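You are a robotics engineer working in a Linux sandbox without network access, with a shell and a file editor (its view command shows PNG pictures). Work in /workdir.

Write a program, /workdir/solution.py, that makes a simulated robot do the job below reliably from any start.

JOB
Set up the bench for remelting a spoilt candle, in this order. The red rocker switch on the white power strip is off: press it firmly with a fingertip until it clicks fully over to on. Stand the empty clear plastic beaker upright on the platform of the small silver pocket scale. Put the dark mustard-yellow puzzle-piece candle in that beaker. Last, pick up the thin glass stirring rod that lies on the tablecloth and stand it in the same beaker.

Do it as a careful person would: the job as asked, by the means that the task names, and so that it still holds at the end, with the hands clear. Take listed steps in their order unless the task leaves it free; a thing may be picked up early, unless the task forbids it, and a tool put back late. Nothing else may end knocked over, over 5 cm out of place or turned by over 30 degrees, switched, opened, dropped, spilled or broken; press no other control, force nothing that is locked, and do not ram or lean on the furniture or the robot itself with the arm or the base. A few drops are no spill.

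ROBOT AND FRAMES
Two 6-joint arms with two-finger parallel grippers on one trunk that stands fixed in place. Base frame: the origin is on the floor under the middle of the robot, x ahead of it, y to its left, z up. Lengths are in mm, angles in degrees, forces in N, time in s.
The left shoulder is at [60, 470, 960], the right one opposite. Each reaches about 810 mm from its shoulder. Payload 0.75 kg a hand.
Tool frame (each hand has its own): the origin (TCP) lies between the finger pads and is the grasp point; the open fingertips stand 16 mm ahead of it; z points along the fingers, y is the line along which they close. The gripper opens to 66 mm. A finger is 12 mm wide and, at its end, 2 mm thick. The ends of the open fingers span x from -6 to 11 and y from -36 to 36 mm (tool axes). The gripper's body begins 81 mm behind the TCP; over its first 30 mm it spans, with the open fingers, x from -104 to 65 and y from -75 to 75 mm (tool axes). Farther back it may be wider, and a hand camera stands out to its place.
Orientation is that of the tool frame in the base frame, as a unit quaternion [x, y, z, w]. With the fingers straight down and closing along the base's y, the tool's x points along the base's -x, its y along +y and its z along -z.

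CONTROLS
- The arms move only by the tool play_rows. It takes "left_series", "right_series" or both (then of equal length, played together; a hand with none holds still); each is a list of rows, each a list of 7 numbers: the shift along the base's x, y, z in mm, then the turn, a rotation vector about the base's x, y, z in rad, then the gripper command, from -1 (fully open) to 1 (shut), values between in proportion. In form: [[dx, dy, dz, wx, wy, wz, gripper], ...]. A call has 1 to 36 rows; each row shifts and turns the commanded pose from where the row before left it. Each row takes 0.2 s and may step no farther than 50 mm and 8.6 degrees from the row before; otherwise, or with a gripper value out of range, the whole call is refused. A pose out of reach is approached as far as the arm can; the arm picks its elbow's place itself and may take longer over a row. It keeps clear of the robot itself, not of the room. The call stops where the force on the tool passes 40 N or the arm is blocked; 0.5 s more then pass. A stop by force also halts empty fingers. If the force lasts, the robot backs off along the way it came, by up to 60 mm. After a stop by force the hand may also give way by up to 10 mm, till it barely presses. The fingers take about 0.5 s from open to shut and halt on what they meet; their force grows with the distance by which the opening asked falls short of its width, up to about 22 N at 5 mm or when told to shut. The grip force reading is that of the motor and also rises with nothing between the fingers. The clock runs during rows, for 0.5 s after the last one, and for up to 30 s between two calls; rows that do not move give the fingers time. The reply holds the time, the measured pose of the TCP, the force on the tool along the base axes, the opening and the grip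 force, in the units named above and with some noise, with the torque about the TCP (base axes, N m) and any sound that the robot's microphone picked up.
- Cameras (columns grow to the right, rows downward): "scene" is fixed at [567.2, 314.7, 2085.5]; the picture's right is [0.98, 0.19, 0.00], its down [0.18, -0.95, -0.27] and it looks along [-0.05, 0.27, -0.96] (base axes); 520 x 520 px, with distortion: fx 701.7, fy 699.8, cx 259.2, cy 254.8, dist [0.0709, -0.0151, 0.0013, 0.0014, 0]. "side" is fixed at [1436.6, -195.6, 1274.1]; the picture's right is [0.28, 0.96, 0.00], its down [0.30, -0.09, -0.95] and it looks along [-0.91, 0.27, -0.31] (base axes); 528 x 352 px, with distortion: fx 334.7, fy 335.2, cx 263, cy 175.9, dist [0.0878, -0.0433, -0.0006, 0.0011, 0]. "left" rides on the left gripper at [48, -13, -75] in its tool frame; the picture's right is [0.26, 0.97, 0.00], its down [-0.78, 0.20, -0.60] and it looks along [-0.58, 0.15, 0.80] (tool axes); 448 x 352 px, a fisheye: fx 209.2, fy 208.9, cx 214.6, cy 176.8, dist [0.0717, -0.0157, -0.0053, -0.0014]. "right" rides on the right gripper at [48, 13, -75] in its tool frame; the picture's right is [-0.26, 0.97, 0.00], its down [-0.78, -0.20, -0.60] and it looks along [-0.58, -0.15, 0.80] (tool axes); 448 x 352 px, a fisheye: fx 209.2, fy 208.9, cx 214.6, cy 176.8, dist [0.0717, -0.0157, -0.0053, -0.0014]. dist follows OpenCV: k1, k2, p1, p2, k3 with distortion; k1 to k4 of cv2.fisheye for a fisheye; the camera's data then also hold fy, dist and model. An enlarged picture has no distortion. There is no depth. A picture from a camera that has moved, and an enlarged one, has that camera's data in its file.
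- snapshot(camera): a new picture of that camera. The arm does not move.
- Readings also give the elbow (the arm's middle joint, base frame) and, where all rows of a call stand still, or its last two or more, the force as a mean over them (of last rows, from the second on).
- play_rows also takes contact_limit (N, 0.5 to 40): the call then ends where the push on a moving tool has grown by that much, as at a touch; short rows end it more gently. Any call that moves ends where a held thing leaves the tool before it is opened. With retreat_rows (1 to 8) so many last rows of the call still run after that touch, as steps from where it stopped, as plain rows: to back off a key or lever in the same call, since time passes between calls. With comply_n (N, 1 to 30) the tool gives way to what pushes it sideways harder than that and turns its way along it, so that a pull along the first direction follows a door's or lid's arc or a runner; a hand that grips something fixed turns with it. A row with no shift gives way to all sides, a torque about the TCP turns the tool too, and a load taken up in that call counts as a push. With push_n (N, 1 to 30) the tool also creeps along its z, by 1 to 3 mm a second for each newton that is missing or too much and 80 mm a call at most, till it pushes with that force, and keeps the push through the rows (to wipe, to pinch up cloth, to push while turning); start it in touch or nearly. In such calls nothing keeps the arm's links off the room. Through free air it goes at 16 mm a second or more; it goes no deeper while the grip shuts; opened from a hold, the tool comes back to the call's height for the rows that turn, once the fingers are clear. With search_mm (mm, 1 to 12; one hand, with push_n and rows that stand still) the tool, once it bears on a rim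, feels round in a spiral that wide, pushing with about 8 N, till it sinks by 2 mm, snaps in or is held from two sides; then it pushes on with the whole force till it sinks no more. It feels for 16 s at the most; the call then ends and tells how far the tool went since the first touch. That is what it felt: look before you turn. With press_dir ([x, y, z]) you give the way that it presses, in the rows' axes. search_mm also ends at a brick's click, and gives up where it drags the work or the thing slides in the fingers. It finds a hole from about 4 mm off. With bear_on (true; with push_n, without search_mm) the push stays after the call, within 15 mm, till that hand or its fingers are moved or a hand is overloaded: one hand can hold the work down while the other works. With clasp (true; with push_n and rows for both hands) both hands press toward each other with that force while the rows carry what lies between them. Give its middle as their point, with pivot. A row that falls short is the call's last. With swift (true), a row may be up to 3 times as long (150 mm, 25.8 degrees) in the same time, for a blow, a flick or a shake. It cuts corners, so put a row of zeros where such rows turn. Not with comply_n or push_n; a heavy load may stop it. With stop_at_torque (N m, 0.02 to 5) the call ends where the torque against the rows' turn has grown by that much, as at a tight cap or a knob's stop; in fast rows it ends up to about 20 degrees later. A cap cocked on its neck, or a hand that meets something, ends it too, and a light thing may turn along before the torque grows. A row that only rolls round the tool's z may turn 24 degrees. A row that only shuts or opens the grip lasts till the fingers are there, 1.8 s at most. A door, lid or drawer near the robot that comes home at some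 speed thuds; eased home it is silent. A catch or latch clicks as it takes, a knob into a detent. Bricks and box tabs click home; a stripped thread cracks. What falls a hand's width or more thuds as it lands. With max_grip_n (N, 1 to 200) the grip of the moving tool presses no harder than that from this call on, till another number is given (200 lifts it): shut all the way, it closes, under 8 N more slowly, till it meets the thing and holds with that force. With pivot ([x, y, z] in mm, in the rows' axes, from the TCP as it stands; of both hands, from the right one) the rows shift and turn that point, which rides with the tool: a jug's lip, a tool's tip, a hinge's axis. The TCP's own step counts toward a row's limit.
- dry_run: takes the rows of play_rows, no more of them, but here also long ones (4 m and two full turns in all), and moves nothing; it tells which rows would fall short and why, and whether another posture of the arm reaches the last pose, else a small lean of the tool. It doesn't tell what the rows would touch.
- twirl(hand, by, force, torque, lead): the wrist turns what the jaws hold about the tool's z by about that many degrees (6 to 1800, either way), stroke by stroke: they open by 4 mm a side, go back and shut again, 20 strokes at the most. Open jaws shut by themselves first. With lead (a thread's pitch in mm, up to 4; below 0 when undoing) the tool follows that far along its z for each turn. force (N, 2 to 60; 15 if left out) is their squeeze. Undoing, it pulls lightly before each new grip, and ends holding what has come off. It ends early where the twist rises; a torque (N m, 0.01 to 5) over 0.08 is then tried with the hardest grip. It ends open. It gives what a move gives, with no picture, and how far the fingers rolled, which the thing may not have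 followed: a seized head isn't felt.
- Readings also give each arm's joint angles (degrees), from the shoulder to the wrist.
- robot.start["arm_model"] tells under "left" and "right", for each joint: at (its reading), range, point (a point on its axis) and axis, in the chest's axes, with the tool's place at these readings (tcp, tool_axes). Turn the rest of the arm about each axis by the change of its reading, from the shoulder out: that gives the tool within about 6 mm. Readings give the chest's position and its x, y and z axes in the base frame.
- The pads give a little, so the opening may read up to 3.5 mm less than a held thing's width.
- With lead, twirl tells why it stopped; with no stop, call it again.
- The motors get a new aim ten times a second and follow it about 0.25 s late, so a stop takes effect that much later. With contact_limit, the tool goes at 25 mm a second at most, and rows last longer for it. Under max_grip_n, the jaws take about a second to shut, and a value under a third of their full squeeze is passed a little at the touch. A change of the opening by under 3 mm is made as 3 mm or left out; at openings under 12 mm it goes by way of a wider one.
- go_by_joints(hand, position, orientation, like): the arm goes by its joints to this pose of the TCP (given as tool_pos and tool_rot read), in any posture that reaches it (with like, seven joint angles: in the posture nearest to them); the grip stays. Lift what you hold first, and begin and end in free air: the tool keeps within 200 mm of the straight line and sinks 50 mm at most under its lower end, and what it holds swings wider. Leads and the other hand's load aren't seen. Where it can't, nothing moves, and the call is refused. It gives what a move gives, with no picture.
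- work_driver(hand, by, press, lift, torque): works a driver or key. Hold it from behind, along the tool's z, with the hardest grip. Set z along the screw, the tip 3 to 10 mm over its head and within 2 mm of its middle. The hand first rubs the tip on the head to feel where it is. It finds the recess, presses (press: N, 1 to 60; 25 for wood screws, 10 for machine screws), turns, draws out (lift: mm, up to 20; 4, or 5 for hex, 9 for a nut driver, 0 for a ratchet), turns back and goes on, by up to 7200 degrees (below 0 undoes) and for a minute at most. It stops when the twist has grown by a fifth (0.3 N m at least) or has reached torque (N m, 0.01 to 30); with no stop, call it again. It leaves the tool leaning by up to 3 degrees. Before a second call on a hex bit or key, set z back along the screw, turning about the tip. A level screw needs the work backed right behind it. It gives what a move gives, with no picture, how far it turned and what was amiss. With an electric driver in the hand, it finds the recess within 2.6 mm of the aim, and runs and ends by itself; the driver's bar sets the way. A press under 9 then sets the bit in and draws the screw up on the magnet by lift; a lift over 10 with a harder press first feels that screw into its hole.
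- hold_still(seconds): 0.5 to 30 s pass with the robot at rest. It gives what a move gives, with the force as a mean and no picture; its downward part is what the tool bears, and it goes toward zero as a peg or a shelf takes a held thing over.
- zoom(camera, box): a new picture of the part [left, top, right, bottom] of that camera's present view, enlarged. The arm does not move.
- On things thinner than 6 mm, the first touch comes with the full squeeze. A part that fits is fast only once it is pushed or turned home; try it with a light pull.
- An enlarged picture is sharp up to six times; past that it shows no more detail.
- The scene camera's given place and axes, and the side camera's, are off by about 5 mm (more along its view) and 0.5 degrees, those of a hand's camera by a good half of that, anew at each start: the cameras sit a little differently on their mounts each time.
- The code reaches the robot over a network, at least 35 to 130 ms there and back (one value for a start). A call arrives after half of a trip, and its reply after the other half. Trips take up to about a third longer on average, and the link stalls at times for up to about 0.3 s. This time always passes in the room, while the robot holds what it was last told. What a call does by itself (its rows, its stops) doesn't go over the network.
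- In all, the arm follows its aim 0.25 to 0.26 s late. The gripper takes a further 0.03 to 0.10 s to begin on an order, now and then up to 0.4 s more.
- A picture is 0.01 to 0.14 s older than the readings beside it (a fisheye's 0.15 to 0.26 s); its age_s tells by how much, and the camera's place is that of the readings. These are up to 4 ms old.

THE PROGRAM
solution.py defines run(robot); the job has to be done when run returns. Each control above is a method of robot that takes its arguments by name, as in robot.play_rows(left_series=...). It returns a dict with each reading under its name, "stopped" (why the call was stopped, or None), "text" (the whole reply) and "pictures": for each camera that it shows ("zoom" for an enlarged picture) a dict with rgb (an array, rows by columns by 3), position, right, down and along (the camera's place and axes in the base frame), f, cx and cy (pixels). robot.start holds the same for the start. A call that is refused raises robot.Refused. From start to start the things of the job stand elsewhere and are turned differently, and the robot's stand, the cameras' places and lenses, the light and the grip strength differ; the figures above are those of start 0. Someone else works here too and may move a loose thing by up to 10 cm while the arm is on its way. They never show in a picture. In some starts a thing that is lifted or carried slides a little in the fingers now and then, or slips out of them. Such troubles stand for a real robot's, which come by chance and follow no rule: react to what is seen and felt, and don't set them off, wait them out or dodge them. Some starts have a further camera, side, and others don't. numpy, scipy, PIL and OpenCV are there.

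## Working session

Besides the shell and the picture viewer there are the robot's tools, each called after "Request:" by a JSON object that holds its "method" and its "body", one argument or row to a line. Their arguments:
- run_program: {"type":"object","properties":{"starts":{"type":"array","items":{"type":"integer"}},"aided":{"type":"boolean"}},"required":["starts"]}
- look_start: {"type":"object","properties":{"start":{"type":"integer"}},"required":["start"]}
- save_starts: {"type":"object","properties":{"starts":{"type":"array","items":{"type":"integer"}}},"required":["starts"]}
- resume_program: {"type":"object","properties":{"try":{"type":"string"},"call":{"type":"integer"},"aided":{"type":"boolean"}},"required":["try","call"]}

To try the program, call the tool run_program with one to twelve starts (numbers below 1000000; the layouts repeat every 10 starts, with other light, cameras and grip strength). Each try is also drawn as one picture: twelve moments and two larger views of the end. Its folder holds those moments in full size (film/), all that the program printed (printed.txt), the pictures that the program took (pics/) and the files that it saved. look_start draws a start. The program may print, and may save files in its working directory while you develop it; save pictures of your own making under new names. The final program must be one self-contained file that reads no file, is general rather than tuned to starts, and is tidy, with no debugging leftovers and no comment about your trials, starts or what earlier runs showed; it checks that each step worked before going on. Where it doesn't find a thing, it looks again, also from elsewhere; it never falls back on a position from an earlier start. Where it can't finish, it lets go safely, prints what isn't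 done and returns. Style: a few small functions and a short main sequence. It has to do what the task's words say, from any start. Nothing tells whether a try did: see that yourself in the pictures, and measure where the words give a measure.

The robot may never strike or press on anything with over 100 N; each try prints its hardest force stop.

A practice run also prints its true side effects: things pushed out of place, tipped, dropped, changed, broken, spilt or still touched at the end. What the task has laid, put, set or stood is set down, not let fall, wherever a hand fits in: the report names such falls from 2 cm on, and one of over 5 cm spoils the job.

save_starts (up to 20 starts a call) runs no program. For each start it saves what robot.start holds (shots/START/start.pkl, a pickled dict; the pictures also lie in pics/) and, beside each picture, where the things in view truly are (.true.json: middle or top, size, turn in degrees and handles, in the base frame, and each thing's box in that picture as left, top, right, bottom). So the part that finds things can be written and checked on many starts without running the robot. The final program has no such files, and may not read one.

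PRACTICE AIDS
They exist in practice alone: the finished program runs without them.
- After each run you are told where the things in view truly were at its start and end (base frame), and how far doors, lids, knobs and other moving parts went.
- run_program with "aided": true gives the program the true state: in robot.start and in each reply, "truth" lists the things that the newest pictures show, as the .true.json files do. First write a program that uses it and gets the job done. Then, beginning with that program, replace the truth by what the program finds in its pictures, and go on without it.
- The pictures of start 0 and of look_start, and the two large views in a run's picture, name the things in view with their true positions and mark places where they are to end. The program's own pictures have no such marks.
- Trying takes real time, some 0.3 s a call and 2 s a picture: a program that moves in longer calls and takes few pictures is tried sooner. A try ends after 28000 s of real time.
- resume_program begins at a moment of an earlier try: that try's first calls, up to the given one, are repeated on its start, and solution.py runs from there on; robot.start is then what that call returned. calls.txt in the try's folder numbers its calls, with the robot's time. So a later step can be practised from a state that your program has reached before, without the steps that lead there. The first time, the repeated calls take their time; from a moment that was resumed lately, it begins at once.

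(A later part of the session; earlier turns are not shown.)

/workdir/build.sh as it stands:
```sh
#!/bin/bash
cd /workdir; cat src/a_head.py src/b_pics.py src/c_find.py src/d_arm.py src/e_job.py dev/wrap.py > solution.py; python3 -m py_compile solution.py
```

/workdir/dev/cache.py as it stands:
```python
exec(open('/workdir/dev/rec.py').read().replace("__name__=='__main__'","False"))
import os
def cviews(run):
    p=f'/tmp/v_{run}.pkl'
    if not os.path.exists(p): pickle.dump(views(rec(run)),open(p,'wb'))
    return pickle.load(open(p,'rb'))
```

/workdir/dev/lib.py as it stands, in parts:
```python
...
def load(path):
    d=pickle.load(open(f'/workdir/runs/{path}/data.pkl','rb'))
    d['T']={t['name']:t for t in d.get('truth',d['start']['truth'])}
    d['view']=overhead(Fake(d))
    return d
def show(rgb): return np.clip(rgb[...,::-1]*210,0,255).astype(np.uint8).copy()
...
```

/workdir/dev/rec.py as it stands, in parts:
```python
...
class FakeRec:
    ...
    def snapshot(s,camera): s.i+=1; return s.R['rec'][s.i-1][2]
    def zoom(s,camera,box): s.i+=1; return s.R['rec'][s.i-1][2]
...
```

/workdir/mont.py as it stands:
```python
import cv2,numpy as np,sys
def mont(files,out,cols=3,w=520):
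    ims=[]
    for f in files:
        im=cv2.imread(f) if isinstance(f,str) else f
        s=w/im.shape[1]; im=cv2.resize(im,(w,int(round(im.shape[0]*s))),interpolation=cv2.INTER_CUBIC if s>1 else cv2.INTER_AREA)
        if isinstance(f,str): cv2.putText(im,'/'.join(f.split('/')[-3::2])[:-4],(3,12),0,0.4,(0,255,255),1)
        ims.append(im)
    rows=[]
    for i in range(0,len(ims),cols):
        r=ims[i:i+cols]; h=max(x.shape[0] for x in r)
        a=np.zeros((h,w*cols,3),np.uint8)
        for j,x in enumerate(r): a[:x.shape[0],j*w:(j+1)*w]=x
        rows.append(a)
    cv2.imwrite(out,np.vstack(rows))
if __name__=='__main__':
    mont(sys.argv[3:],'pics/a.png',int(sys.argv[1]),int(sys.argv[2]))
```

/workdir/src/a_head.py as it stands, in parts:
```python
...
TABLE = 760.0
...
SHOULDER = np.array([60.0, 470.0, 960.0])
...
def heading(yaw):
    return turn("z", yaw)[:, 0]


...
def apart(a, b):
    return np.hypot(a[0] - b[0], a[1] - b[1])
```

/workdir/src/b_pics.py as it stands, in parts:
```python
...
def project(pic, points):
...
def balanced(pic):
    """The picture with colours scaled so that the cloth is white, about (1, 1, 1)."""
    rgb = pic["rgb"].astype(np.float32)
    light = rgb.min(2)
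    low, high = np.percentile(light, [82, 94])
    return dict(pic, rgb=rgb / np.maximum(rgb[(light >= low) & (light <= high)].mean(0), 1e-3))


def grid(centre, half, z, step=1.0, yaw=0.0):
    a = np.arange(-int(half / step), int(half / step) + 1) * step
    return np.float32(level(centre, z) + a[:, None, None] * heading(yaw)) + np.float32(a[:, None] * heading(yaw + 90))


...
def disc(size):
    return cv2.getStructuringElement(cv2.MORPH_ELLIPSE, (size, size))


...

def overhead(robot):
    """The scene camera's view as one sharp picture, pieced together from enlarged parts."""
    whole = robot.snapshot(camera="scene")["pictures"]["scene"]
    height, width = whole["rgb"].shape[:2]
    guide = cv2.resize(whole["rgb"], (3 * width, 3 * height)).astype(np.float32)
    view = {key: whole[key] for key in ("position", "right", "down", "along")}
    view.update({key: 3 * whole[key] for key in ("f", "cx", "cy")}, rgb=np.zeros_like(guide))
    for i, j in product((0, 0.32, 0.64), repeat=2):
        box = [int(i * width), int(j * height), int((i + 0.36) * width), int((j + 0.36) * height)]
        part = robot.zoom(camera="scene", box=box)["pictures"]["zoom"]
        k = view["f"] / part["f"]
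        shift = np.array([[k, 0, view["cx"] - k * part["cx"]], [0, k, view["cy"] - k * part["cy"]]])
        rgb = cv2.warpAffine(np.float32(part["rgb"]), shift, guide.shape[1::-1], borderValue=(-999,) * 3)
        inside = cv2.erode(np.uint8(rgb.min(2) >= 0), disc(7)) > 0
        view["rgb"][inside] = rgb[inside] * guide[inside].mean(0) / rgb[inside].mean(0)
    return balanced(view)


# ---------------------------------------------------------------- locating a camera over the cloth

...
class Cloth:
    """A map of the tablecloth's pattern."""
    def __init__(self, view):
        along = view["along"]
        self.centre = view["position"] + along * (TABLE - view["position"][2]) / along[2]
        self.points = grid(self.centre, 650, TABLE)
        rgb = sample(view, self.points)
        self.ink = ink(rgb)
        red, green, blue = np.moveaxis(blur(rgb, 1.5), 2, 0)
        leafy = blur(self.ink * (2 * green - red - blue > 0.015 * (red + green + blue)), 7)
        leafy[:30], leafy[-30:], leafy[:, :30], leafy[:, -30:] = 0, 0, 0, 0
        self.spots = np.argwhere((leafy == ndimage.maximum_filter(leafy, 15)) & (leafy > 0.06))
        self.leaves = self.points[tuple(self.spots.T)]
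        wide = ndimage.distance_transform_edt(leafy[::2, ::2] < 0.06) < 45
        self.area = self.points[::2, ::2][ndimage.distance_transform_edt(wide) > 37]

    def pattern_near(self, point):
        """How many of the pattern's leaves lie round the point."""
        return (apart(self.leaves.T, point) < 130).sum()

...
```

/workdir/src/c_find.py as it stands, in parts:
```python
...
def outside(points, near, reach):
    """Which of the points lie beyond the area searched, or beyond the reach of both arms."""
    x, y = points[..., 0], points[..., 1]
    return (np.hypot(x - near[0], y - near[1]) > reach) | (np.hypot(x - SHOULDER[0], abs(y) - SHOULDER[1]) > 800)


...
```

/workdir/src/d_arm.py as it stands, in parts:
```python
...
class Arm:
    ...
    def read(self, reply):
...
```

```bash
cd /workdir && sed -n 226,300p runs/022_start81/log.txt | cut -c1-330; cat dev/lib.py; head -c 3000 dev/base.py
```

```text
  #266 t=255 r n=1 tip [307.4 -28.2 764.3] lag [-0.3 -3.3  3.8] ang [ -0.3 -10.    0.2] F [4.7 6.  4.4] w 26.2 
  #267 t=256 r n=1 tip [306.4 -29.2 762.8] lag [ 0.  -3.5  2.3] ang [ -0.2 -10.    0.1] F [5.4 7.  3.1] w 26.2 
  #268 t=257 r n=1 tip [307.  -27.6 760.8] lag [ 0.6 -2.1  8.3] ang [-0.2 -9.8  0.5] F [ 2.5  0.9 10.5] w 26.6 
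  #269 t=259 r n=0 tip [307.6 -29.5 761. ] lag [ 1.2 -3.9  8.5] ang [-0.5 -9.8  0.4] F [ 6.6  6.5 12.2] w 3.8 
  #270 t=260 r n=5 tip [310.5 -18.6 785.9] lag [ -3.5  -7.5 -16.7] ang [-0.4 -8.6  3.3] F [12.5 17.5 -5.4] w 3.8 
  #271 t=262 r n=2 tip [311.2 -16.5 795.3] lag [ -4.5  -8.4 -20.3] ang [-0.3 -8.2  4.1] F [ 1.1 -0.4 -8.5] w 3.8 
  #272 t=267 r n=22 tip [ 312.9 -167.6  817.6] lag [-4.6 -3.2 -5.2] ang [-74.5  -8.   -2.2] F [11.3 10.7 -5.3] w 3.8 
  look #274 sure=True jump [7.4 3.1 1.4] [ 0.3 -0.   0. ] tip [ 320.3 -164.5  819. ] q [43.8, 20.8, 0.0, 107.4, 15.8, 48.8, 113.8]
  #275 t=268 r n=2 tip [ 321.7 -162.8  800.5] lag [ 0.5 -0.6  9.4] ang [-75.6  -9.1   0.5] F [3.6 2.1 7.2] w 3.8 
  #276 t=269 r n=2 tip [ 320.8 -163.2  782.1] lag [-0.1 -0.9  8.3] ang [-75.4  -9.2   0.4] F [3.5 1.2 6.4] w 3.4 
  look #278 sure=True jump [ 0.2 -0.7  0.4] [-0.2 -0.  -0.1] tip [ 321.  -163.9  782.5] q [44.3, 24.0, 0.0, 111.1, 16.7, 39.0, 113.2]
  #279 t=271 r n=1 tip [ 320.2 -163.4  774.7] lag [-1.5 -1.2  8.1] ang [-75.4  -9.    0.2] F [0.2 1.  6. ] w 3.4 
  #280 t=272 r n=1 tip [ 320.5 -163.9  774.3] lag [-2.9 -1.6  7.6] ang [-75.4  -8.9   0.2] F [-4.1 -3.5  4.9] w 3.4 
  #281 t=273 r n=1 tip [ 320.5 -164.6  772.7] lag [-4.3 -2.8  6. ] ang [-75.5  -8.9  -0. ] F [-10.7  -8.9   2.7] w 3.4 
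  #282 t=274 r n=1 tip [ 320.1 -164.9  764.9] lag [-5.1 -3.8  5.1] ang [-75.2  -8.8  -0.5] F [-9.4 -7.5  5.1] w 3.4 
  #283 t=275 r n=1 tip [ 320.5 -164.5  761.4] lag [-5.6 -4.2  6.5] ang [-75.2  -8.8  -0.3] F [-9.  -9.9  7.3] w 3.4 
  #284 t=276 r n=0 tip [ 318.9 -164.6  761. ] lag [-7.1 -4.1  6.1] ang [-75.2  -8.7  -0.8] F [-9.6 -8.5 12.4] w 32.7 
  #285 t=278 r n=6 tip [ 333.4 -146.9  806.1] lag [-7.8 -5.5 -9.7] ang [-75.5 -12.8   4.7] F [-0.7  1.5 -9.2] w 35.3 
TROUBLE the rod had to be brought within better reach
  #286 t=282 r n=19 tip [ 239.5 -459.9 1098.8] lag [-0.8  1.1  1.8] ang [-5.3 -3.3 -1.4] F [ 1.4  1.9 -7.9] w 35.3 
on scale Thing(at=array([500.1,   8.4, 777. ], dtype=float32), yaw=0, score=0.56927544, fallen=False) [499.1  12.4 777. ]
on scale Thing(at=array([500.1,   8.4, 777. ], dtype=float32), yaw=0, score=0.56927544, fallen=False) [499.1  12.4 777. ]
patch 825 [ 0.2 -7.5 22. ]
on scale Thing(at=array([500.1,   8.4, 777. ], dtype=float32), yaw=0, score=0.56927544, fallen=False) [499.1  12.4 777. ]
patch 825 [ 0.2 -7.5 22. ]
on scale Thing(at=array([500.1,   8.4, 777. ], dtype=float32), yaw=0, score=0.56927544, fallen=False) [499.1  12.4 777. ]
standing 0.04
STEP stand the rod in the beaker
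on scale Thing(at=array([500.1,   8.4, 777. ], dtype=float32), yaw=0, score=0.56927544, fallen=False) [499.1  12.4 777. ]
find rod Thing(at=array([ 313.2, -128. ,  762.5], dtype=float32), yaw=103.0, score=0.5461594462394714, fallen=False)
on scale Thing(at=array([500.1,   8.4, 777. ], dtype=float32), yaw=0, score=0.56927544, fallen=False) [499.1  12.4 777. ]
way rod 3.5 -12.12 right [103. -10.   0.] [-8.8 38.   0.4] goal [ 16.8  20.4 124.3] giver 3.38 right taker -15.78 left
  #297 t=292 r n=22 tip [310.8 -81.8 834.2] lag [-2.4  0.2  8.2] ang [106.2  -9.   -3.1] F [1.4 3.9 7.1] w 26.6 
  look #299 sure=True jump [-2.8 -6.8 -0.9] [-0.   0.1  0.2] tip [307.9 -88.6 833.3] q [59.5, 32.0, 0.0, 84.7, -4.1, 66.2, -40.7]
  #300 t=293 r n=3 tip [299.1 -94.  795.2] lag [-4.6 -3.4  4.7] ang [103.2  -9.9   1.6] F [ -8.9 -14.3   1.9] w 26.6 
  #301 t=294 r n=2 tip [305.  -89.2 782.8] lag [-3.6 -3.   4.5] ang [103.4  -9.8   0.5] F [-1.2 -3.   4.5] w 26.6 
  look #303 sure=True jump [ 0.  -1.7 -0.2] [-0.1  0.2 -0.2] tip [305.1 -91.  782.6] q [58.8, 38.6, 0.0, 83.5, -1.9, 63.9, -39.0]
sight rod Thing(at=array([ 309.8, -126.9,  762.5], dtype=float32), yaw=105.5, score=0.4415144622325897, fallen=False) was [ 313.2 -128.   762.5] 103.0 located True
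  #305 t=296 r n=1 tip [305.2 -88.6 778.3] lag [-1.5 -1.1  7.2] ang [103.2  -9.3   0.2] F [2.9 3.6 5.9] w 26.6 
  #306 t=297 r n=1 tip [304.2 -89.3 771.9] lag [-0.6 -0.9  7.8] ang [103.2  -9.3   0.2] F [2.3 3.  5.5] w 26.6 
  #307 t=298 r n=1 tip [302.9 -89.9 767.2] lag [-0.5 -0.9  8.1] ang [103.3  -9.2   0.2] F [3.8 3.3 5.8] w 26.6 
  #308 t=299 r n=1 tip [300.6 -91.7 762.7] lag [-1.3 -1.8  7.8] ang [103.4  -9.2   0.3] F [3.9 4.  6.4] w 26.6 
  #309 t=300 r n=1 tip [300.5 -92.2 761. ] lag [-2.2 -3.3  6.1] ang [103.4  -9.4   0.4] F [ -4.7 -10.5   5.6] w 26.2 
  #310 t=301 r n=1 tip [300.6 -92.1 761. ] lag [-3.1 -4.7  6.1] ang [103.4  -9.4   0.4] F [ -8.7 -16.6   5.6] w 26.2 
  #311 t=302 r n=1 tip [300.8 -92.  760.9] lag [-3.7 -5.8  6. ] ang [103.2  -9.7   0.5] F [-10.9 -19.2   8.4] w 25.8 
  #312 t=303 r n=1 tip [301.5 -91.1 761.3] lag [-3.6 -6.2  6.3] ang [103.1  -9.8   0.4] F [-11.4 -19.8   8.5] w 25.8 
  #313 t=304 r n=1 tip [301.9 -90.8 761.1] lag [-3.2 -6.  14.1] ang [103.1  -9.8   0.4] F [-11.8 -19.4  18.8] w 25.1 
  #314 t=305 r n=0 tip [304.1 -88.8 761.3] lag [0. 0. 0.] ang [103.4  -9.6  -0. ] F [ 5.4 10.2  0.6] w 16.3 stopped in row 1 (right hand): the force on the tool passed its limit at 40 N (the readings are from after the stop); the commanded pose is now the measured one
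  #315 t=306 r n=0 tip [303.6 -88.6 761.3] lag [-0.4  0.2  0.1] ang [103.2  -9.5   0.2] F [ 2.5  4.  -1.1] w 48.3 
  #316 t=308 r n=6 tip [311.7 -75.5 806. ] lag [ -2.9  -4.6 -16.3] ang [103.   -5.8  -3.4] F [-1.2 -2.3 -9.2] w 48.3 
TROUBLE the fingers missed the rod
  #317 t=313 r n=22 tip [ 237.3 -454.6 1095.4] lag [3.9 5.  3.1] ang [-3.7 -3.9 -2.7] F [ 4.6  1.7 -3.3] w 48.3 
on scale Thing(at=array([500. ,   8.4, 777. ], dtype=float32), yaw=0, score=0.56394506, fallen=False) [499.   12.4 777. ]
on scale Thing(at=array([500. ,   8.4, 777. ], dtype=float32), yaw=0, score=0.56394506, fallen=False) [499.   12.4 777. ]
patch 821 [ 0.3 -7.4 22. ]
on scale Thing(at=array([500. ,   8.4, 777. ], dtype=float32), yaw=0, score=0.56394506, fallen=False) [499.   12.4 777. ]
patch 821 [ 0.3 -7.4 22. ]
on scale Thing(at=array([500. ,   8.4, 777. ], dtype=float32), yaw=0, score=0.56394506, fallen=False) [499.   12.4 777. ]
standing 0.07
STEP stand the rod in the beaker
on scale Thing(at=array([500. ,   8.4, 777. ], dtype=float32), yaw=0, score=0.56394506, fallen=False) [499.   12.4 777. ]
find rod Thing(at=array([ 314.9, -122.5,  762.5], dtype=float32), yaw=104.0, score=0.5777853727340698, fallen=False)
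on scale Thing(at=array([500. ,   8.4, 777. ], dtype=float32), yaw=0, score=0.56394506, fallen=False) [499.   12.4 777. ]
way rod 3.54 -12.12 right [104. -10.   0.] [-9.4 37.8  0.4] goal [ 16.8  20.4 124.3] giver 3.42 right taker -15.78 left
  #328 t=322 r n=22 tip [314.2 -73.4 831.3] lag [1.1 3.1 4.8] ang [107.1  -8.9  -4.1] F [1.9 3.8 5.8] w 26.2 
  look #330 sure=True jump [-0.1  1.7  0.2] [ 0.1 -0.1  0.2] tip [314.  -71.7 831.5] q [60.2, 34.6, 0.0, 80.4, -4.8, 67.0, -40.6]
  #331 t=324 r n=3 tip [306.4 -82.6 796.2] lag [1.1 2.2 5.7] ang [104.3  -9.3   0. ] F [2.3 3.5 5.4] w 26.2 
  #332 t=325 r n=2 tip [304.5 -84.5 782.8] lag [0.4 2.2 5.7] ang [104.5  -9.2   0.1] F [1.8 4.3 5. ] w 26.2 
  look #334 sure=False jump [0. 0. 0.] [0. 0. 0.] tip [304.5 -84.5 782.8] q [59.2, 38.7, 0.0, 83.2, -1.9, 63.3, -39.7]
sight rod Thing(at=array([ 311.9, -124.1,  762.5], dtype=float32), yaw=104.0, score=0.47955653071403503, fallen=False) was [ 314.9 -122.5  762.5] 104.0 located False
  #336 t=327 r n=1 tip [304.1 -84.8 776.3] lag [1.3 2.3 6.2] ang [104.5  -9.1   0. ] F [2.7 3.1 6.4] w 26.2 
  #337 t=328 r n=1 tip [303.6 -85.3 769.9] lag [1.7 1.9 6.8] ang [104.6  -9.1   0.1] F [2.  3.8 5. ] w 26.2 
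  #338 t=329 r n=1 tip [303.3 -86.  767.1] lag [2.1 1.2 7. ] ang [104.6  -9.    0.1] F [2.7 3.  5.7] w 26.2 
  #339 t=330 r n=1 tip [302.8 -85.9 762.5] lag [2.8 0.7 6.6] ang [104.5  -9.    0.3] F [2.5 2.7 4.2] w 26.2 
  #340 t=331 r n=1 tip [303.1 -86.  761.1] lag [ 3.1  0.6 13.2] ang [104.5  -9.    0.1] F [ 2.  -0.1 16.9] w 26.2 
import pickle,sys,time
sys.path.insert(0,'/workdir')
from mont import mont
exec(''.join(open(f'/workdir/src/{n}.py').read() for n in('a_head','b_pics','c_find')))
np.set_printoptions(precision=1,suppress=True,linewidth=170)
ALL=[]
class Fake:
    def __init__(s,d): s.d=d; s.k=0
    def snapshot(s,camera): return {'pictures':{'scene':s.d['scene']}}
    def zoom(s,camera,box): s.k+=1; return {'pictures':{'zoom':s.d['tiles'][(s.k-1)%len(s.d['tiles'])]}}
def load(path):
    d=pickle.load(open(f'/workdir/runs/{path}/data.pkl','rb'))
    d['T']={t['name']:t for t in d.get('truth',d['start']['truth'])}
    d['view']=overhead(Fake(d))
    return d
def show(rgb): return np.clip(rgb[...,::-1]*210,0,255).astype(np.uint8).copy()
def top(pic,c,h,z,n=200,yaw=0): return show(sample(pic,grid(c,h,z,h/n,yaw))[::-1,::-1])
import numpy as np, cv2, pickle, time
from scipy.spatial.transform import Rotation as Rot
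np.set_printoptions(precision=1,suppress=True,linewidth=150)
DOWN=np.diag([-1.,1,-1])
def rv(v): return Rot.from_rotvec(v).as_matrix()
def vr(R): return Rot.from_matrix(R).as_rotvec()
def Rz(a): return rv([0,0,np.radians(a)])
def Ry(a): return rv([0,np.radians(a),0])
def Rx(a): return rv([np.radians(a),0,0])
def proj(p,X):
    d=np.array(X,float)-p['position']; return p['cx']+p['f']*(d@p['right'])/(d@p['along']), p['cy']+p['f']*(d@p['down'])/(d@p['along'])
class Arm:
    def __init__(s,robot,n):
        s.robot,s.n=robot,n; s.read(robot.start); s.cp,s.cR=s.p.copy(),s.R.copy(); s.g=-1
    def read(s,r):
        s.r=r; s.p=np.array(r[s.n+'_tool_pos']); s.R=Rot.from_quat(r[s.n+'_tool_rot']).as_matrix(); s.q=np.array(r[s.n+'_joint angles'])
    def go(s,p,R=None,g=None,step=30,rest=0,**k):
        R=s.cR if R is None else R
        if g is not None: s.g=g
        d=np.array(p,float)-s.cp; w=vr(R@s.cR.T)
        n=int(max(1,np.ceil(np.linalg.norm(d)/step),np.ceil(np.degrees(np.linalg.norm(w))/7)))
        rows=[[*(d/n),*(w/n),s.g]]*n+[[0]*6+[s.g]]*rest
        r=s.robot.play_rows(**{s.n+'_series':[[float(x) for x in row] for row in rows]},**k); s.read(r); s.cp,s.cR=np.array(p,float),R
        print(s.n,'t',r['time'],'cmd',s.cp,'err',s.p-s.cp,np.degrees(vr(s.R@s.cR.T)),'F',r[s.n+'_contact_force'],'w',r[s.n+'_grip_width'],r['stopped'])
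        return r
def zoom_at(robot,cam,X,h):
    cx,cy=proj(robot.start['pictures'][cam],X)
    H,W=robot.start['pictures'][cam]['rgb'].shape[:2]
    cx=np.clip(cx,h,W-h);cy=np.clip(cy,h,H-h)
    return robot.zoom(camera=cam,box=[int(cx-h),int(cy-h),int(cx+h),int(cy+h)])['pictures']['zoom']
```

View /workdir/runs/022_start80/pics/003_scene.png

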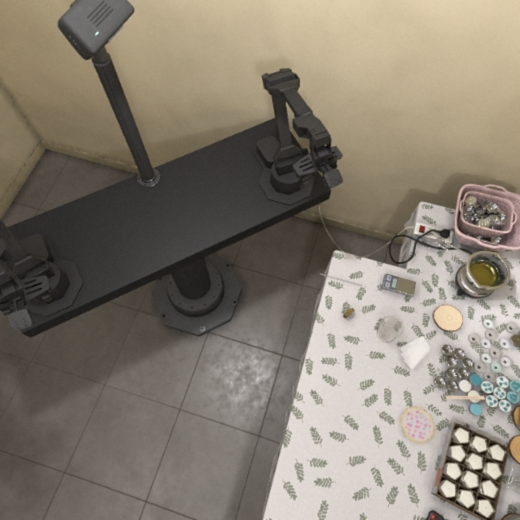

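Request:
{"method": "save_starts", "body": {
  "starts": [170,171,172,173,174,175,176,177,178,179,180,181,182,183,184,185,186,187,188,189]
}}

```text
shots/170: start.pkl, pics/000_scene.true.json, pics/000_right.true.json, pics/000_left.true.json, pics/000_side.true.json
shots/171: start.pkl, pics/000_scene.true.json, pics/000_right.true.json, pics/000_left.true.json, pics/000_side.true.json
shots/172: start.pkl, pics/000_scene.true.json, pics/000_right.true.json, pics/000_left.true.json, pics/000_side.true.json
shots/173: start.pkl, pics/000_scene.true.json, pics/000_right.true.json, pics/000_left.true.json, pics/000_side.true.json
shots/174: start.pkl, pics/000_scene.true.json, pics/000_right.true.json, pics/000_left.true.json, pics/000_side.true.json
shots/175: start.pkl, pics/000_scene.true.json, pics/000_right.true.json, pics/000_left.true.json, pics/000_side.true.json
shots/176: start.pkl, pics/000_scene.true.json, pics/000_right.true.json, pics/000_left.true.json, pics/000_side.true.json
shots/177: start.pkl, pics/000_scene.true.json, pics/000_right.true.json, pics/000_left.true.json, pics/000_side.true.json
shots/178: start.pkl, pics/000_scene.true.json, pics/000_right.true.json, pics/000_left.true.json, pics/000_side.true.json
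shots/179: start.pkl, pics/000_scene.true.json, pics/000_right.true.json, pics/000_left.true.json, pics/000_side.true.json
shots/180: start.pkl, pics/000_scene.true.json, pics/000_right.true.json, pics/000_left.true.json, pics/000_side.true.json
shots/181: start.pkl, pics/000_scene.true.json, pics/000_right.true.json, pics/000_left.true.json, pics/000_side.true.json
shots/182: start.pkl, pics/000_scene.true.json, pics/000_right.true.json, pics/000_left.true.json, pics/000_side.true.json
shots/183: start.pkl, pics/000_scene.true.json, pics/000_right.true.json, pics/000_left.true.json, pics/000_side.true.json
shots/184: start.pkl, pics/000_scene.true.json, pics/000_right.true.json, pics/000_left.true.json, pics/000_side.true.json
shots/185: start.pkl, pics/000_scene.true.json, pics/000_right.true.json, pics/000_left.true.json, pics/000_side.true.json
shots/186: start.pkl, pics/000_scene.true.json, pics/000_right.true.json, pics/000_left.true.json, pics/000_side.true.json
shots/187: start.pkl, pics/000_scene.true.json, pics/000_right.true.json, pics/000_left.true.json, pics/000_side.true.json
shots/188: start.pkl, pics/000_scene.true.json, pics/000_right.true.json, pics/000_left.true.json, pics/000_side.true.json
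shots/189: start.pkl, pics/000_scene.true.json, pics/000_right.true.json, pics/000_left.true.json, pics/000_side.true.json
```

Request:
{"method": "save_starts", "body": {
  "starts": [1000,1010,1020,1030,1040,1050,1060,1070,1080,1090,1100,1110,1120,1130,1140,1150,1160,1170,1180,1190]
}}

```text
shots/1000: start.pkl, pics/000_scene.true.json, pics/000_right.true.json, pics/000_left.true.json, pics/000_side.true.json
shots/1010: start.pkl, pics/000_scene.true.json, pics/000_right.true.json, pics/000_left.true.json, pics/000_side.true.json
shots/1020: start.pkl, pics/000_scene.true.json, pics/000_right.true.json, pics/000_left.true.json, pics/000_side.true.json
shots/1030: start.pkl, pics/000_scene.true.json, pics/000_right.true.json, pics/000_left.true.json, pics/000_side.true.json
shots/1040: start.pkl, pics/000_scene.true.json, pics/000_right.true.json, pics/000_left.true.json, pics/000_side.true.json
shots/1050: start.pkl, pics/000_scene.true.json, pics/000_right.true.json, pics/000_left.true.json, pics/000_side.true.json
shots/1060: start.pkl, pics/000_scene.true.json, pics/000_right.true.json, pics/000_left.true.json, pics/000_side.true.json
shots/1070: start.pkl, pics/000_scene.true.json, pics/000_right.true.json, pics/000_left.true.json, pics/000_side.true.json
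shots/1080: start.pkl, pics/000_scene.true.json, pics/000_right.true.json, pics/000_left.true.json, pics/000_side.true.json
shots/1090: start.pkl, pics/000_scene.true.json, pics/000_right.true.json, pics/000_left.true.json, pics/000_side.true.json
shots/1100: start.pkl, pics/000_scene.true.json, pics/000_right.true.json, pics/000_left.true.json, pics/000_side.true.json
shots/1110: start.pkl, pics/000_scene.true.json, pics/000_right.true.json, pics/000_left.true.json, pics/000_side.true.json
shots/1120: start.pkl, pics/000_scene.true.json, pics/000_right.true.json, pics/000_left.true.json, pics/000_side.true.json
shots/1130: start.pkl, pics/000_scene.true.json, pics/000_right.true.json, pics/000_left.true.json, pics/000_side.true.json
shots/1140: start.pkl, pics/000_scene.true.json, pics/000_right.true.json, pics/000_left.true.json, pics/000_side.true.json
shots/1150: start.pkl, pics/000_scene.true.json, pics/000_right.true.json, pics/000_left.true.json, pics/000_side.true.json
shots/1160: start.pkl, pics/000_scene.true.json, pics/000_right.true.json, pics/000_left.true.json, pics/000_side.true.json
shots/1170: start.pkl, pics/000_scene.true.json, pics/000_right.true.json, pics/000_left.true.json, pics/000_side.true.json
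shots/1180: start.pkl, pics/000_scene.true.json, pics/000_right.true.json, pics/000_left.true.json, pics/000_side.true.json
shots/1190: start.pkl, pics/000_scene.true.json, pics/000_right.true.json, pics/000_left.true.json, pics/000_side.true.json
```

```bash
cd /workdir && cat t45.py; cat mont.py
```

```text
exec(open('/workdir/dev/cache.py').read())
ims=[]
for d in sorted(glob.glob('shots/*'),key=lambda d:int(d.split('/')[1])):
    s=pickle.load(open(d+'/start.pkl','rb')); pic=s['pictures']['scene']; n=int(d.split('/')[1])
    import json
    T=json.load(open(d+'/pics/000_scene.true.json')); T=T if isinstance(T,list) else T.get('things',T)
    P={t['name']:np.array(t.get('centre',t.get('top')),float) for t in T if t['name'] in('power strip switch','plastic beaker','scale platform','puzzle piece candle','glass stirring rod')}
    c=pic['position']+pic['along']*(760-pic['position'][2])/pic['along'][2]
    px=project(pic,np.array(list(P.values()))); h,w=pic['rgb'].shape[:2]
    print(n,len(P),(w,h),round(pic['f']),'cam',np.round(pic['position']).astype(int),'ctr',np.round(c[:2]).astype(int),'far',round(max(apart(p,c) for p in P.values())),'margin',round(min(px.min(),(np.array([w,h])-px).min())),'mm/px',round(np.linalg.norm(P['scale platform']-pic['position'])/pic['f'],1))
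    if n>=100: ims.append(pic['rgb'][...,::-1].copy())
mont(ims,'pics/a.png',5,270)
import cv2,numpy as np,sys
def mont(files,out,cols=3,w=520):
    ims=[]
    for f in files:
        im=cv2.imread(f) if isinstance(f,str) else f
        s=w/im.shape[1]; im=cv2.resize(im,(w,int(round(im.shape[0]*s))),interpolation=cv2.INTER_CUBIC if s>1 else cv2.INTER_AREA)
        if isinstance(f,str): cv2.putText(im,'/'.join(f.split('/')[-3::2])[:-4],(3,12),0,0.4,(0,255,255),1)
        ims.append(im)
    rows=[]
    for i in range(0,len(ims),cols):
        r=ims[i:i+cols]; h=max(x.shape[0] for x in r)
        a=np.zeros((h,w*cols,3),np.uint8)
        for j,x in enumerate(r): a[:x.shape[0],j*w:(j+1)*w]=x
        rows.append(a)
    cv2.imwrite(out,np.vstack(rows))
if __name__=='__main__':
    mont(sys.argv[3:],'pics/a.png',int(sys.argv[1]),int(sys.argv[2]))
```

```bash
cd /workdir && sed -i 's/if n>=100: ims.append/if n>=1000: ims.append/; s/^    print(n,len(P)/    if n>=170: print(n,len(P)/' t45.py && python3 t45.py | awk '{$1=$1};1'
```

```text
170 5 (520, 520) 550 cam [ 443 746 1827] ctr [519 540] far 301 margin 109 mm/px 1.9
171 5 (520, 520) 548 cam [ 642 49 1700] ctr [269 128] far 284 margin 127 mm/px 1.7
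172 5 (520, 520) 546 cam [ 402 186 1741] ctr [384 39] far 262 margin 129 mm/px 1.8
173 5 (520, 520) 590 cam [ 674 55 1701] ctr [298 131] far 346 margin 84 mm/px 1.6
174 5 (520, 520) 532 cam [ 617 123 1720] ctr [258 23] far 354 margin 96 mm/px 1.8
175 5 (520, 520) 447 cam [ 578 141 1774] ctr [460 196] far 265 margin 151 mm/px 2.2
176 5 (520, 520) 558 cam [ 531 219 1768] ctr [400 261] far 312 margin 92 mm/px 1.8
177 5 (520, 520) 663 cam [ 539 182 1731] ctr [387 85] far 264 margin 103 mm/px 1.5
178 5 (520, 520) 510 cam [ 237 63 1744] ctr [443 79] far 246 margin 143 mm/px 2.0
179 5 (520, 520) 512 cam [ 447 367 1765] ctr [413 132] far 321 margin 109 mm/px 2.0
180 5 (520, 520) 702 cam [ 480 66 2091] ctr [524 747] far 341 margin 120 mm/px 2.1
181 5 (520, 520) 556 cam [ 322 215 1742] ctr [366 19] far 288 margin 139 mm/px 1.8
182 5 (520, 520) 586 cam [ 653 135 1692] ctr [300 40] far 313 margin 105 mm/px 1.6
183 5 (520, 520) 702 cam [ 660 16 2075] ctr [332 117] far 319 margin 125 mm/px 1.9
184 5 (520, 520) 538 cam [ 534 76 1746] ctr [281 40] far 327 margin 119 mm/px 1.8
185 5 (520, 520) 489 cam [ 341 110 1786] ctr [475 138] far 290 margin 141 mm/px 2.1
186 5 (520, 520) 702 cam [ 767 406 2046] ctr [293 136] far 391 margin 73 mm/px 1.9
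187 5 (520, 520) 600 cam [ 623 190 1706] ctr [243 77] far 363 margin 63 mm/px 1.6
188 5 (520, 520) 460 cam [ 586 -82 1698] ctr [306 165] far 283 margin 140 mm/px 2.0
189 5 (520, 520) 550 cam [ 378 325 1776] ctr [454 98] far 335 margin 122 mm/px 1.9
1000 5 (520, 520) 702 cam [ 342 292 2094] ctr [551 673] far 263 margin 133 mm/px 2.0
1010 5 (520, 520) 331 cam [ 760 -10 2029] ctr [276 229] far 636 margin 111 mm/px 4.3
1020 5 (520, 520) 702 cam [ 678 186 2071] ctr [367 659] far 401 margin 99 mm/px 2.0
1030 5 (520, 520) 702 cam [ 364 64 2091] ctr [547 727] far 317 margin 138 mm/px 2.1
1040 5 (520, 520) 380 cam [ 650 308 1832] ctr [366 444] far 404 margin 126 mm/px 2.9
1050 5 (520, 520) 509 cam [ 672 654 1804] ctr [452 588] far 296 margin 144 mm/px 2.0
1060 5 (520, 520) 702 cam [ 637 -74 2046] ctr [440 760] far 394 margin 107 mm/px 2.1
1070 5 (520, 520) 702 cam [ 715 46 2052] ctr [445 742] far 378 margin 100 mm/px 2.0
1080 5 (520, 520) 702 cam [ 631 213 2081] ctr [481 713] far 332 margin 107 mm/px 2.0
1090 5 (520, 520) 702 cam [ 536 212 2095] ctr [508 707] far 309 margin 121 mm/px 2.0
1100 5 (520, 520) 369 cam [ 598 364 1851] ctr [406 449] far 391 margin 134 mm/px 3.0
1110 5 (520, 520) 702 cam [ 725 -105 2016] ctr [426 761] far 405 margin 105 mm/px 2.1
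1120 5 (520, 520) 702 cam [ 719 50 2051] ctr [462 749] far 370 margin 100 mm/px 2.0
1130 5 (520, 520) 702 cam [ 485 446 2072] ctr [519 639] far 257 margin 130 mm/px 1.9
1140 5 (520, 520) 702 cam [ 644 272 2077] ctr [474 699] far 329 margin 106 mm/px 1.9
1150 5 (520, 520) 702 cam [ 379 130 2098] ctr [546 717] far 307 margin 137 mm/px 2.1
1160 5 (520, 520) 560 cam [ 338 573 1871] ctr [578 608] far 255 margin 135 mm/px 2.0
1170 5 (520, 520) 702 cam [ 348 32 2086] ctr [550 730] far 319 margin 139 mm/px 2.1
1180 5 (520, 520) 702 cam [ 280 318 2085] ctr [577 682] far 267 margin 137 mm/px 2.0
1190 5 (520, 520) 605 cam [ 442 464 1879] ctr [538 641] far 242 margin 127 mm/px 1.9
```

View /workdir/pics/a.png

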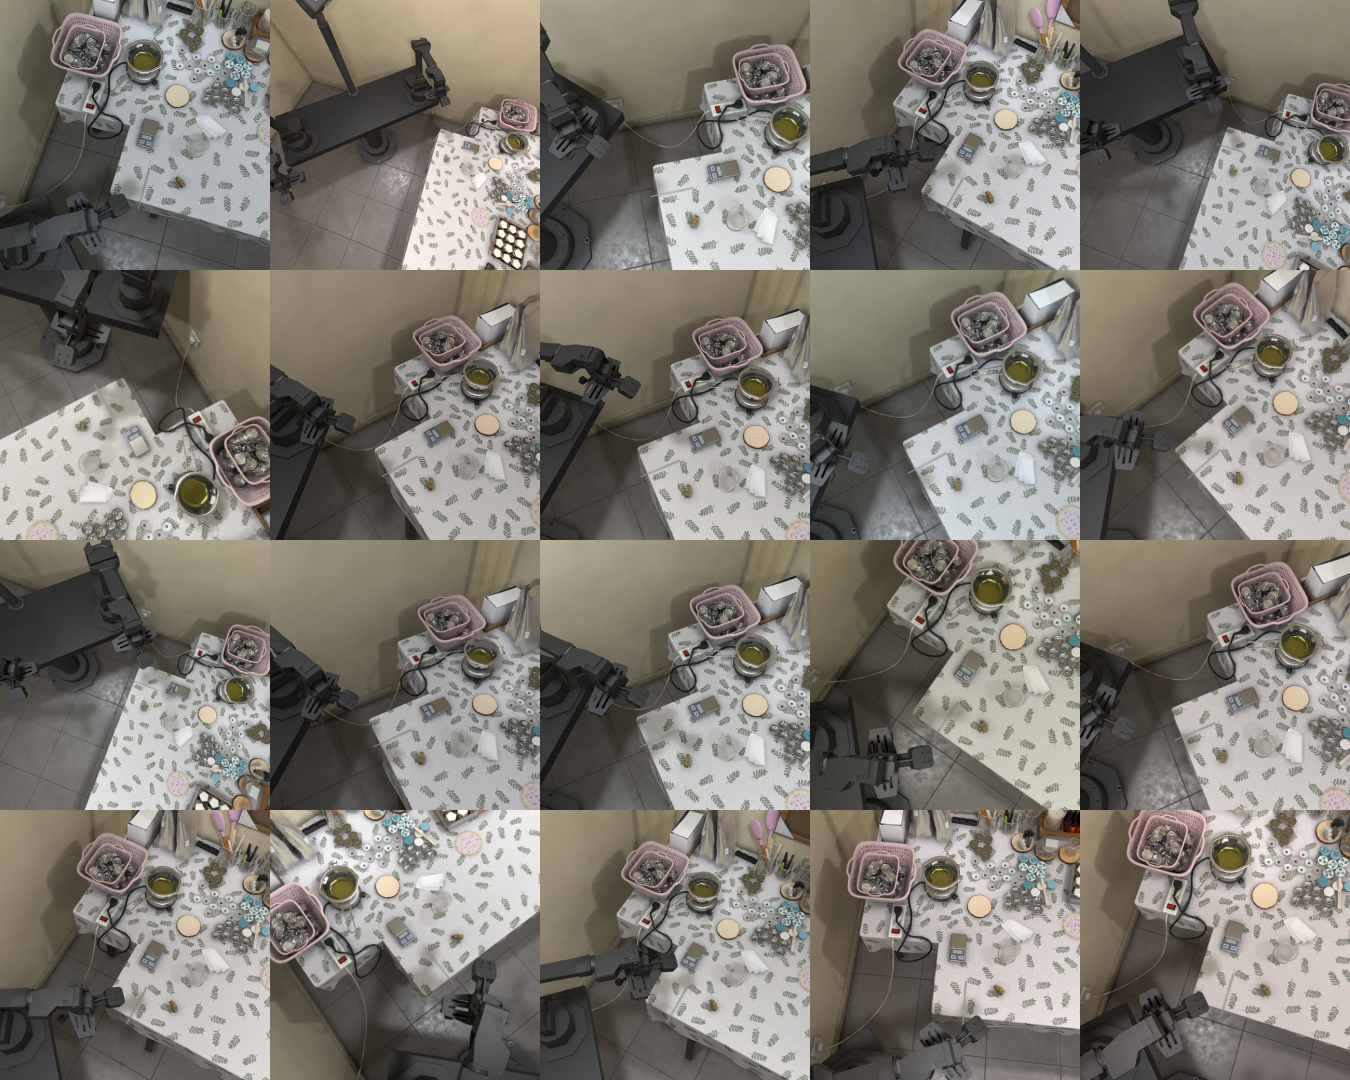

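```bash
cd /workdir && cp -r src src_bak23 && python3 - <<'EOF'
import re
p='src/b_pics.py'; s=open(p).read()
a=s.index('def overhead(robot):'); b=s.index('# ---------------------------------------------------------------- locating')
s=s[:a]+'''def overhead(robot, corner, size):
    """A square of the scene camera's view as one sharp picture, pieced together from enlarged parts."""
    whole, gain = robot.snapshot(camera="scene")["pictures"]["scene"], 1560 / size
    guide = cv2.resize(np.float32(whole["rgb"][corner[1]:, corner[0]:][:size, :size]), (1560, 1560))
    view = {key: whole[key] for key in ("position", "right", "down", "along")}
    view.update(f=gain * whole["f"], cx=gain * (whole["cx"] - corner[0]), cy=gain * (whole["cy"] - corner[1]))
    view["rgb"] = np.zeros_like(guide)
    for i, j in product((0, 0.32, 0.64), repeat=2):
        box = np.tile(corner, 2) + size * np.array([i, j, i + 0.36, j + 0.36])
        part = robot.zoom(camera="scene", box=box.astype(int).tolist())["pictures"]["zoom"]
        k = view["f"] / part["f"]
        shift = np.array([[k, 0, view["cx"] - k * part["cx"]], [0, k, view["cy"] - k * part["cy"]]])
        rgb = cv2.warpAffine(np.float32(part["rgb"]), shift, guide.shape[1::-1], borderValue=(-999,) * 3)
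        inside = cv2.erode(np.uint8(rgb.min(2) >= 0), disc(7)) > 0
        view["rgb"][inside] = rgb[inside] * guide[inside].mean(0) / rgb[inside].mean(0)
    return balanced(view)


'''+s[b:]
s=s.replace('''        along = view["along"]
        self.centre = view["position"] + along * (TABLE - view["position"][2]) / along[2]
        self.points = grid(self.centre, 650, TABLE)
''','''        self.points = np.moveaxis(np.float32(np.mgrid[0:1150, -1250:1250, TABLE:TABLE + 1][..., 0]), 0, 2)
''')
s=s.replace('''    def pattern_near(self, point):''','''    def within_reach(self):
        """The leaves that an arm can get to; green specks that stand alone don't count."""
        return np.array([leaf for leaf in self.leaves if reachable(leaf) and self.pattern_near(leaf) > 2])

    def square(self, pic):
        """The corner and the size of the square of the picture that holds the cloth within reach."""
        pixels = project(pic, self.within_reach()[:, None] + [110 * heading(yaw) for yaw in range(0, 360, 45)])
        whole = np.array(pic["rgb"].shape[1::-1])
        low, high = np.clip([pixels.min((0, 1)), pixels.max((0, 1))], 0, whole)
        size = int(np.clip(max(high - low), 260, min(whole)))
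        return np.clip((low + high - size) / 2, 0, whole - size).astype(int), size

    def pattern_near(self, point):''')
open(p,'w').write(s)
p='src/a_head.py'; s=open(p).read()
s=s.rstrip('\n')+'''


def reachable(points):
    return np.hypot(points[..., 0] - SHOULDER[0], abs(points[..., 1]) - SHOULDER[1]) < 800


'''
open(p,'w').write(s)
p='src/c_find.py'; s=open(p).read()
s=s.replace('''    x, y = points[..., 0], points[..., 1]
    return (np.hypot(x - near[0], y - near[1]) > reach) | (np.hypot(x - SHOULDER[0], abs(y) - SHOULDER[1]) > 800)
''','''    return (np.hypot(points[..., 0] - near[0], points[..., 1] - near[1]) > reach) | ~reachable(points)
''')
open(p,'w').write(s)
EOF
cat > t46.py <<'EOF'
exec(open('/workdir/dev/cache.py').read())
import json
ims=[]; rows=[]
for d in sorted(glob.glob('shots/*'),key=lambda d:int(d.split('/')[1])):
    s=pickle.load(open(d+'/start.pkl','rb')); pic=balanced(s['pictures']['scene']); n=int(d.split('/')[1])
    T=json.load(open(d+'/pics/000_scene.true.json')); T=T if isinstance(T,list) else T.get('things',T)
    P=np.array([t.get('centre',t.get('top')) for t in T if t['name'] in('power strip switch','plastic beaker','scale platform','puzzle piece candle','glass stirring rod')],float)
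    t=time.time(); cl=Cloth(pic); L=cl.within_reach(); corner,size=cl.square(pic); c,r=cv2.minEnclosingCircle(L[:,:2].copy()); t=time.time()-t
    px=project(pic,P); mmpx=np.linalg.norm(P[0]-pic['position'])/pic['f']
    margin=min((px-corner).min(),(corner+size-px).min())*mmpx
    rows.append((n,len(cl.leaves),len(L),size,round(mmpx*size/1560,2),round(margin),round(r),round(r-max(apart(p,c) for p in P))))
    if n in (1010,1040,1100,1000,1060,1050,1130,171,174,186,187,188):
        im=show(pic['rgb']); cv2.rectangle(im,corner,corner+size,(0,0,255),2)
        for p in project(pic,cl.leaves): cv2.circle(im,p.astype(int),2,(255,0,0),-1)
        for p in project(pic,L): cv2.circle(im,p.astype(int),3,(0,255,0),-1)
        ims.append(im)
A=np.array(rows,float); print('cols n leaves reach size mm/px margin r slack; t',t); np.set_printoptions(precision=2)
for q in (0,5,50,95,100): print(q,np.percentile(A,q,axis=0)[1:])
print([r for r in rows if r[0] in (1010,1040,1100)])
mont(ims,'pics/a.png',4,340)
EOF
python3 t46.py
```

```text
cols n leaves reach size mm/px margin r slack; t 0.2598099708557129
0 [ 45.    44.   260.     0.47  97.   358.    70.  ]
5 [ 54.85  50.85 387.85   0.51 123.5  410.9  117.3 ]
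50 [110.   66.  517.5   0.6 228.  471.5 160. ]
95 [161.55 112.1  520.     0.77 322.6  662.05 237.2 ]
100 [218.   144.   520.     0.82 352.   750.   355.  ]
[(1010, 138, 44, 260, np.float64(0.77), 301, 432, 160), (1040, 137, 54, 329, np.float64(0.66), 208, 481, 216), (1100, 153, 56, 317, np.float64(0.64), 240, 470, 237)]
```

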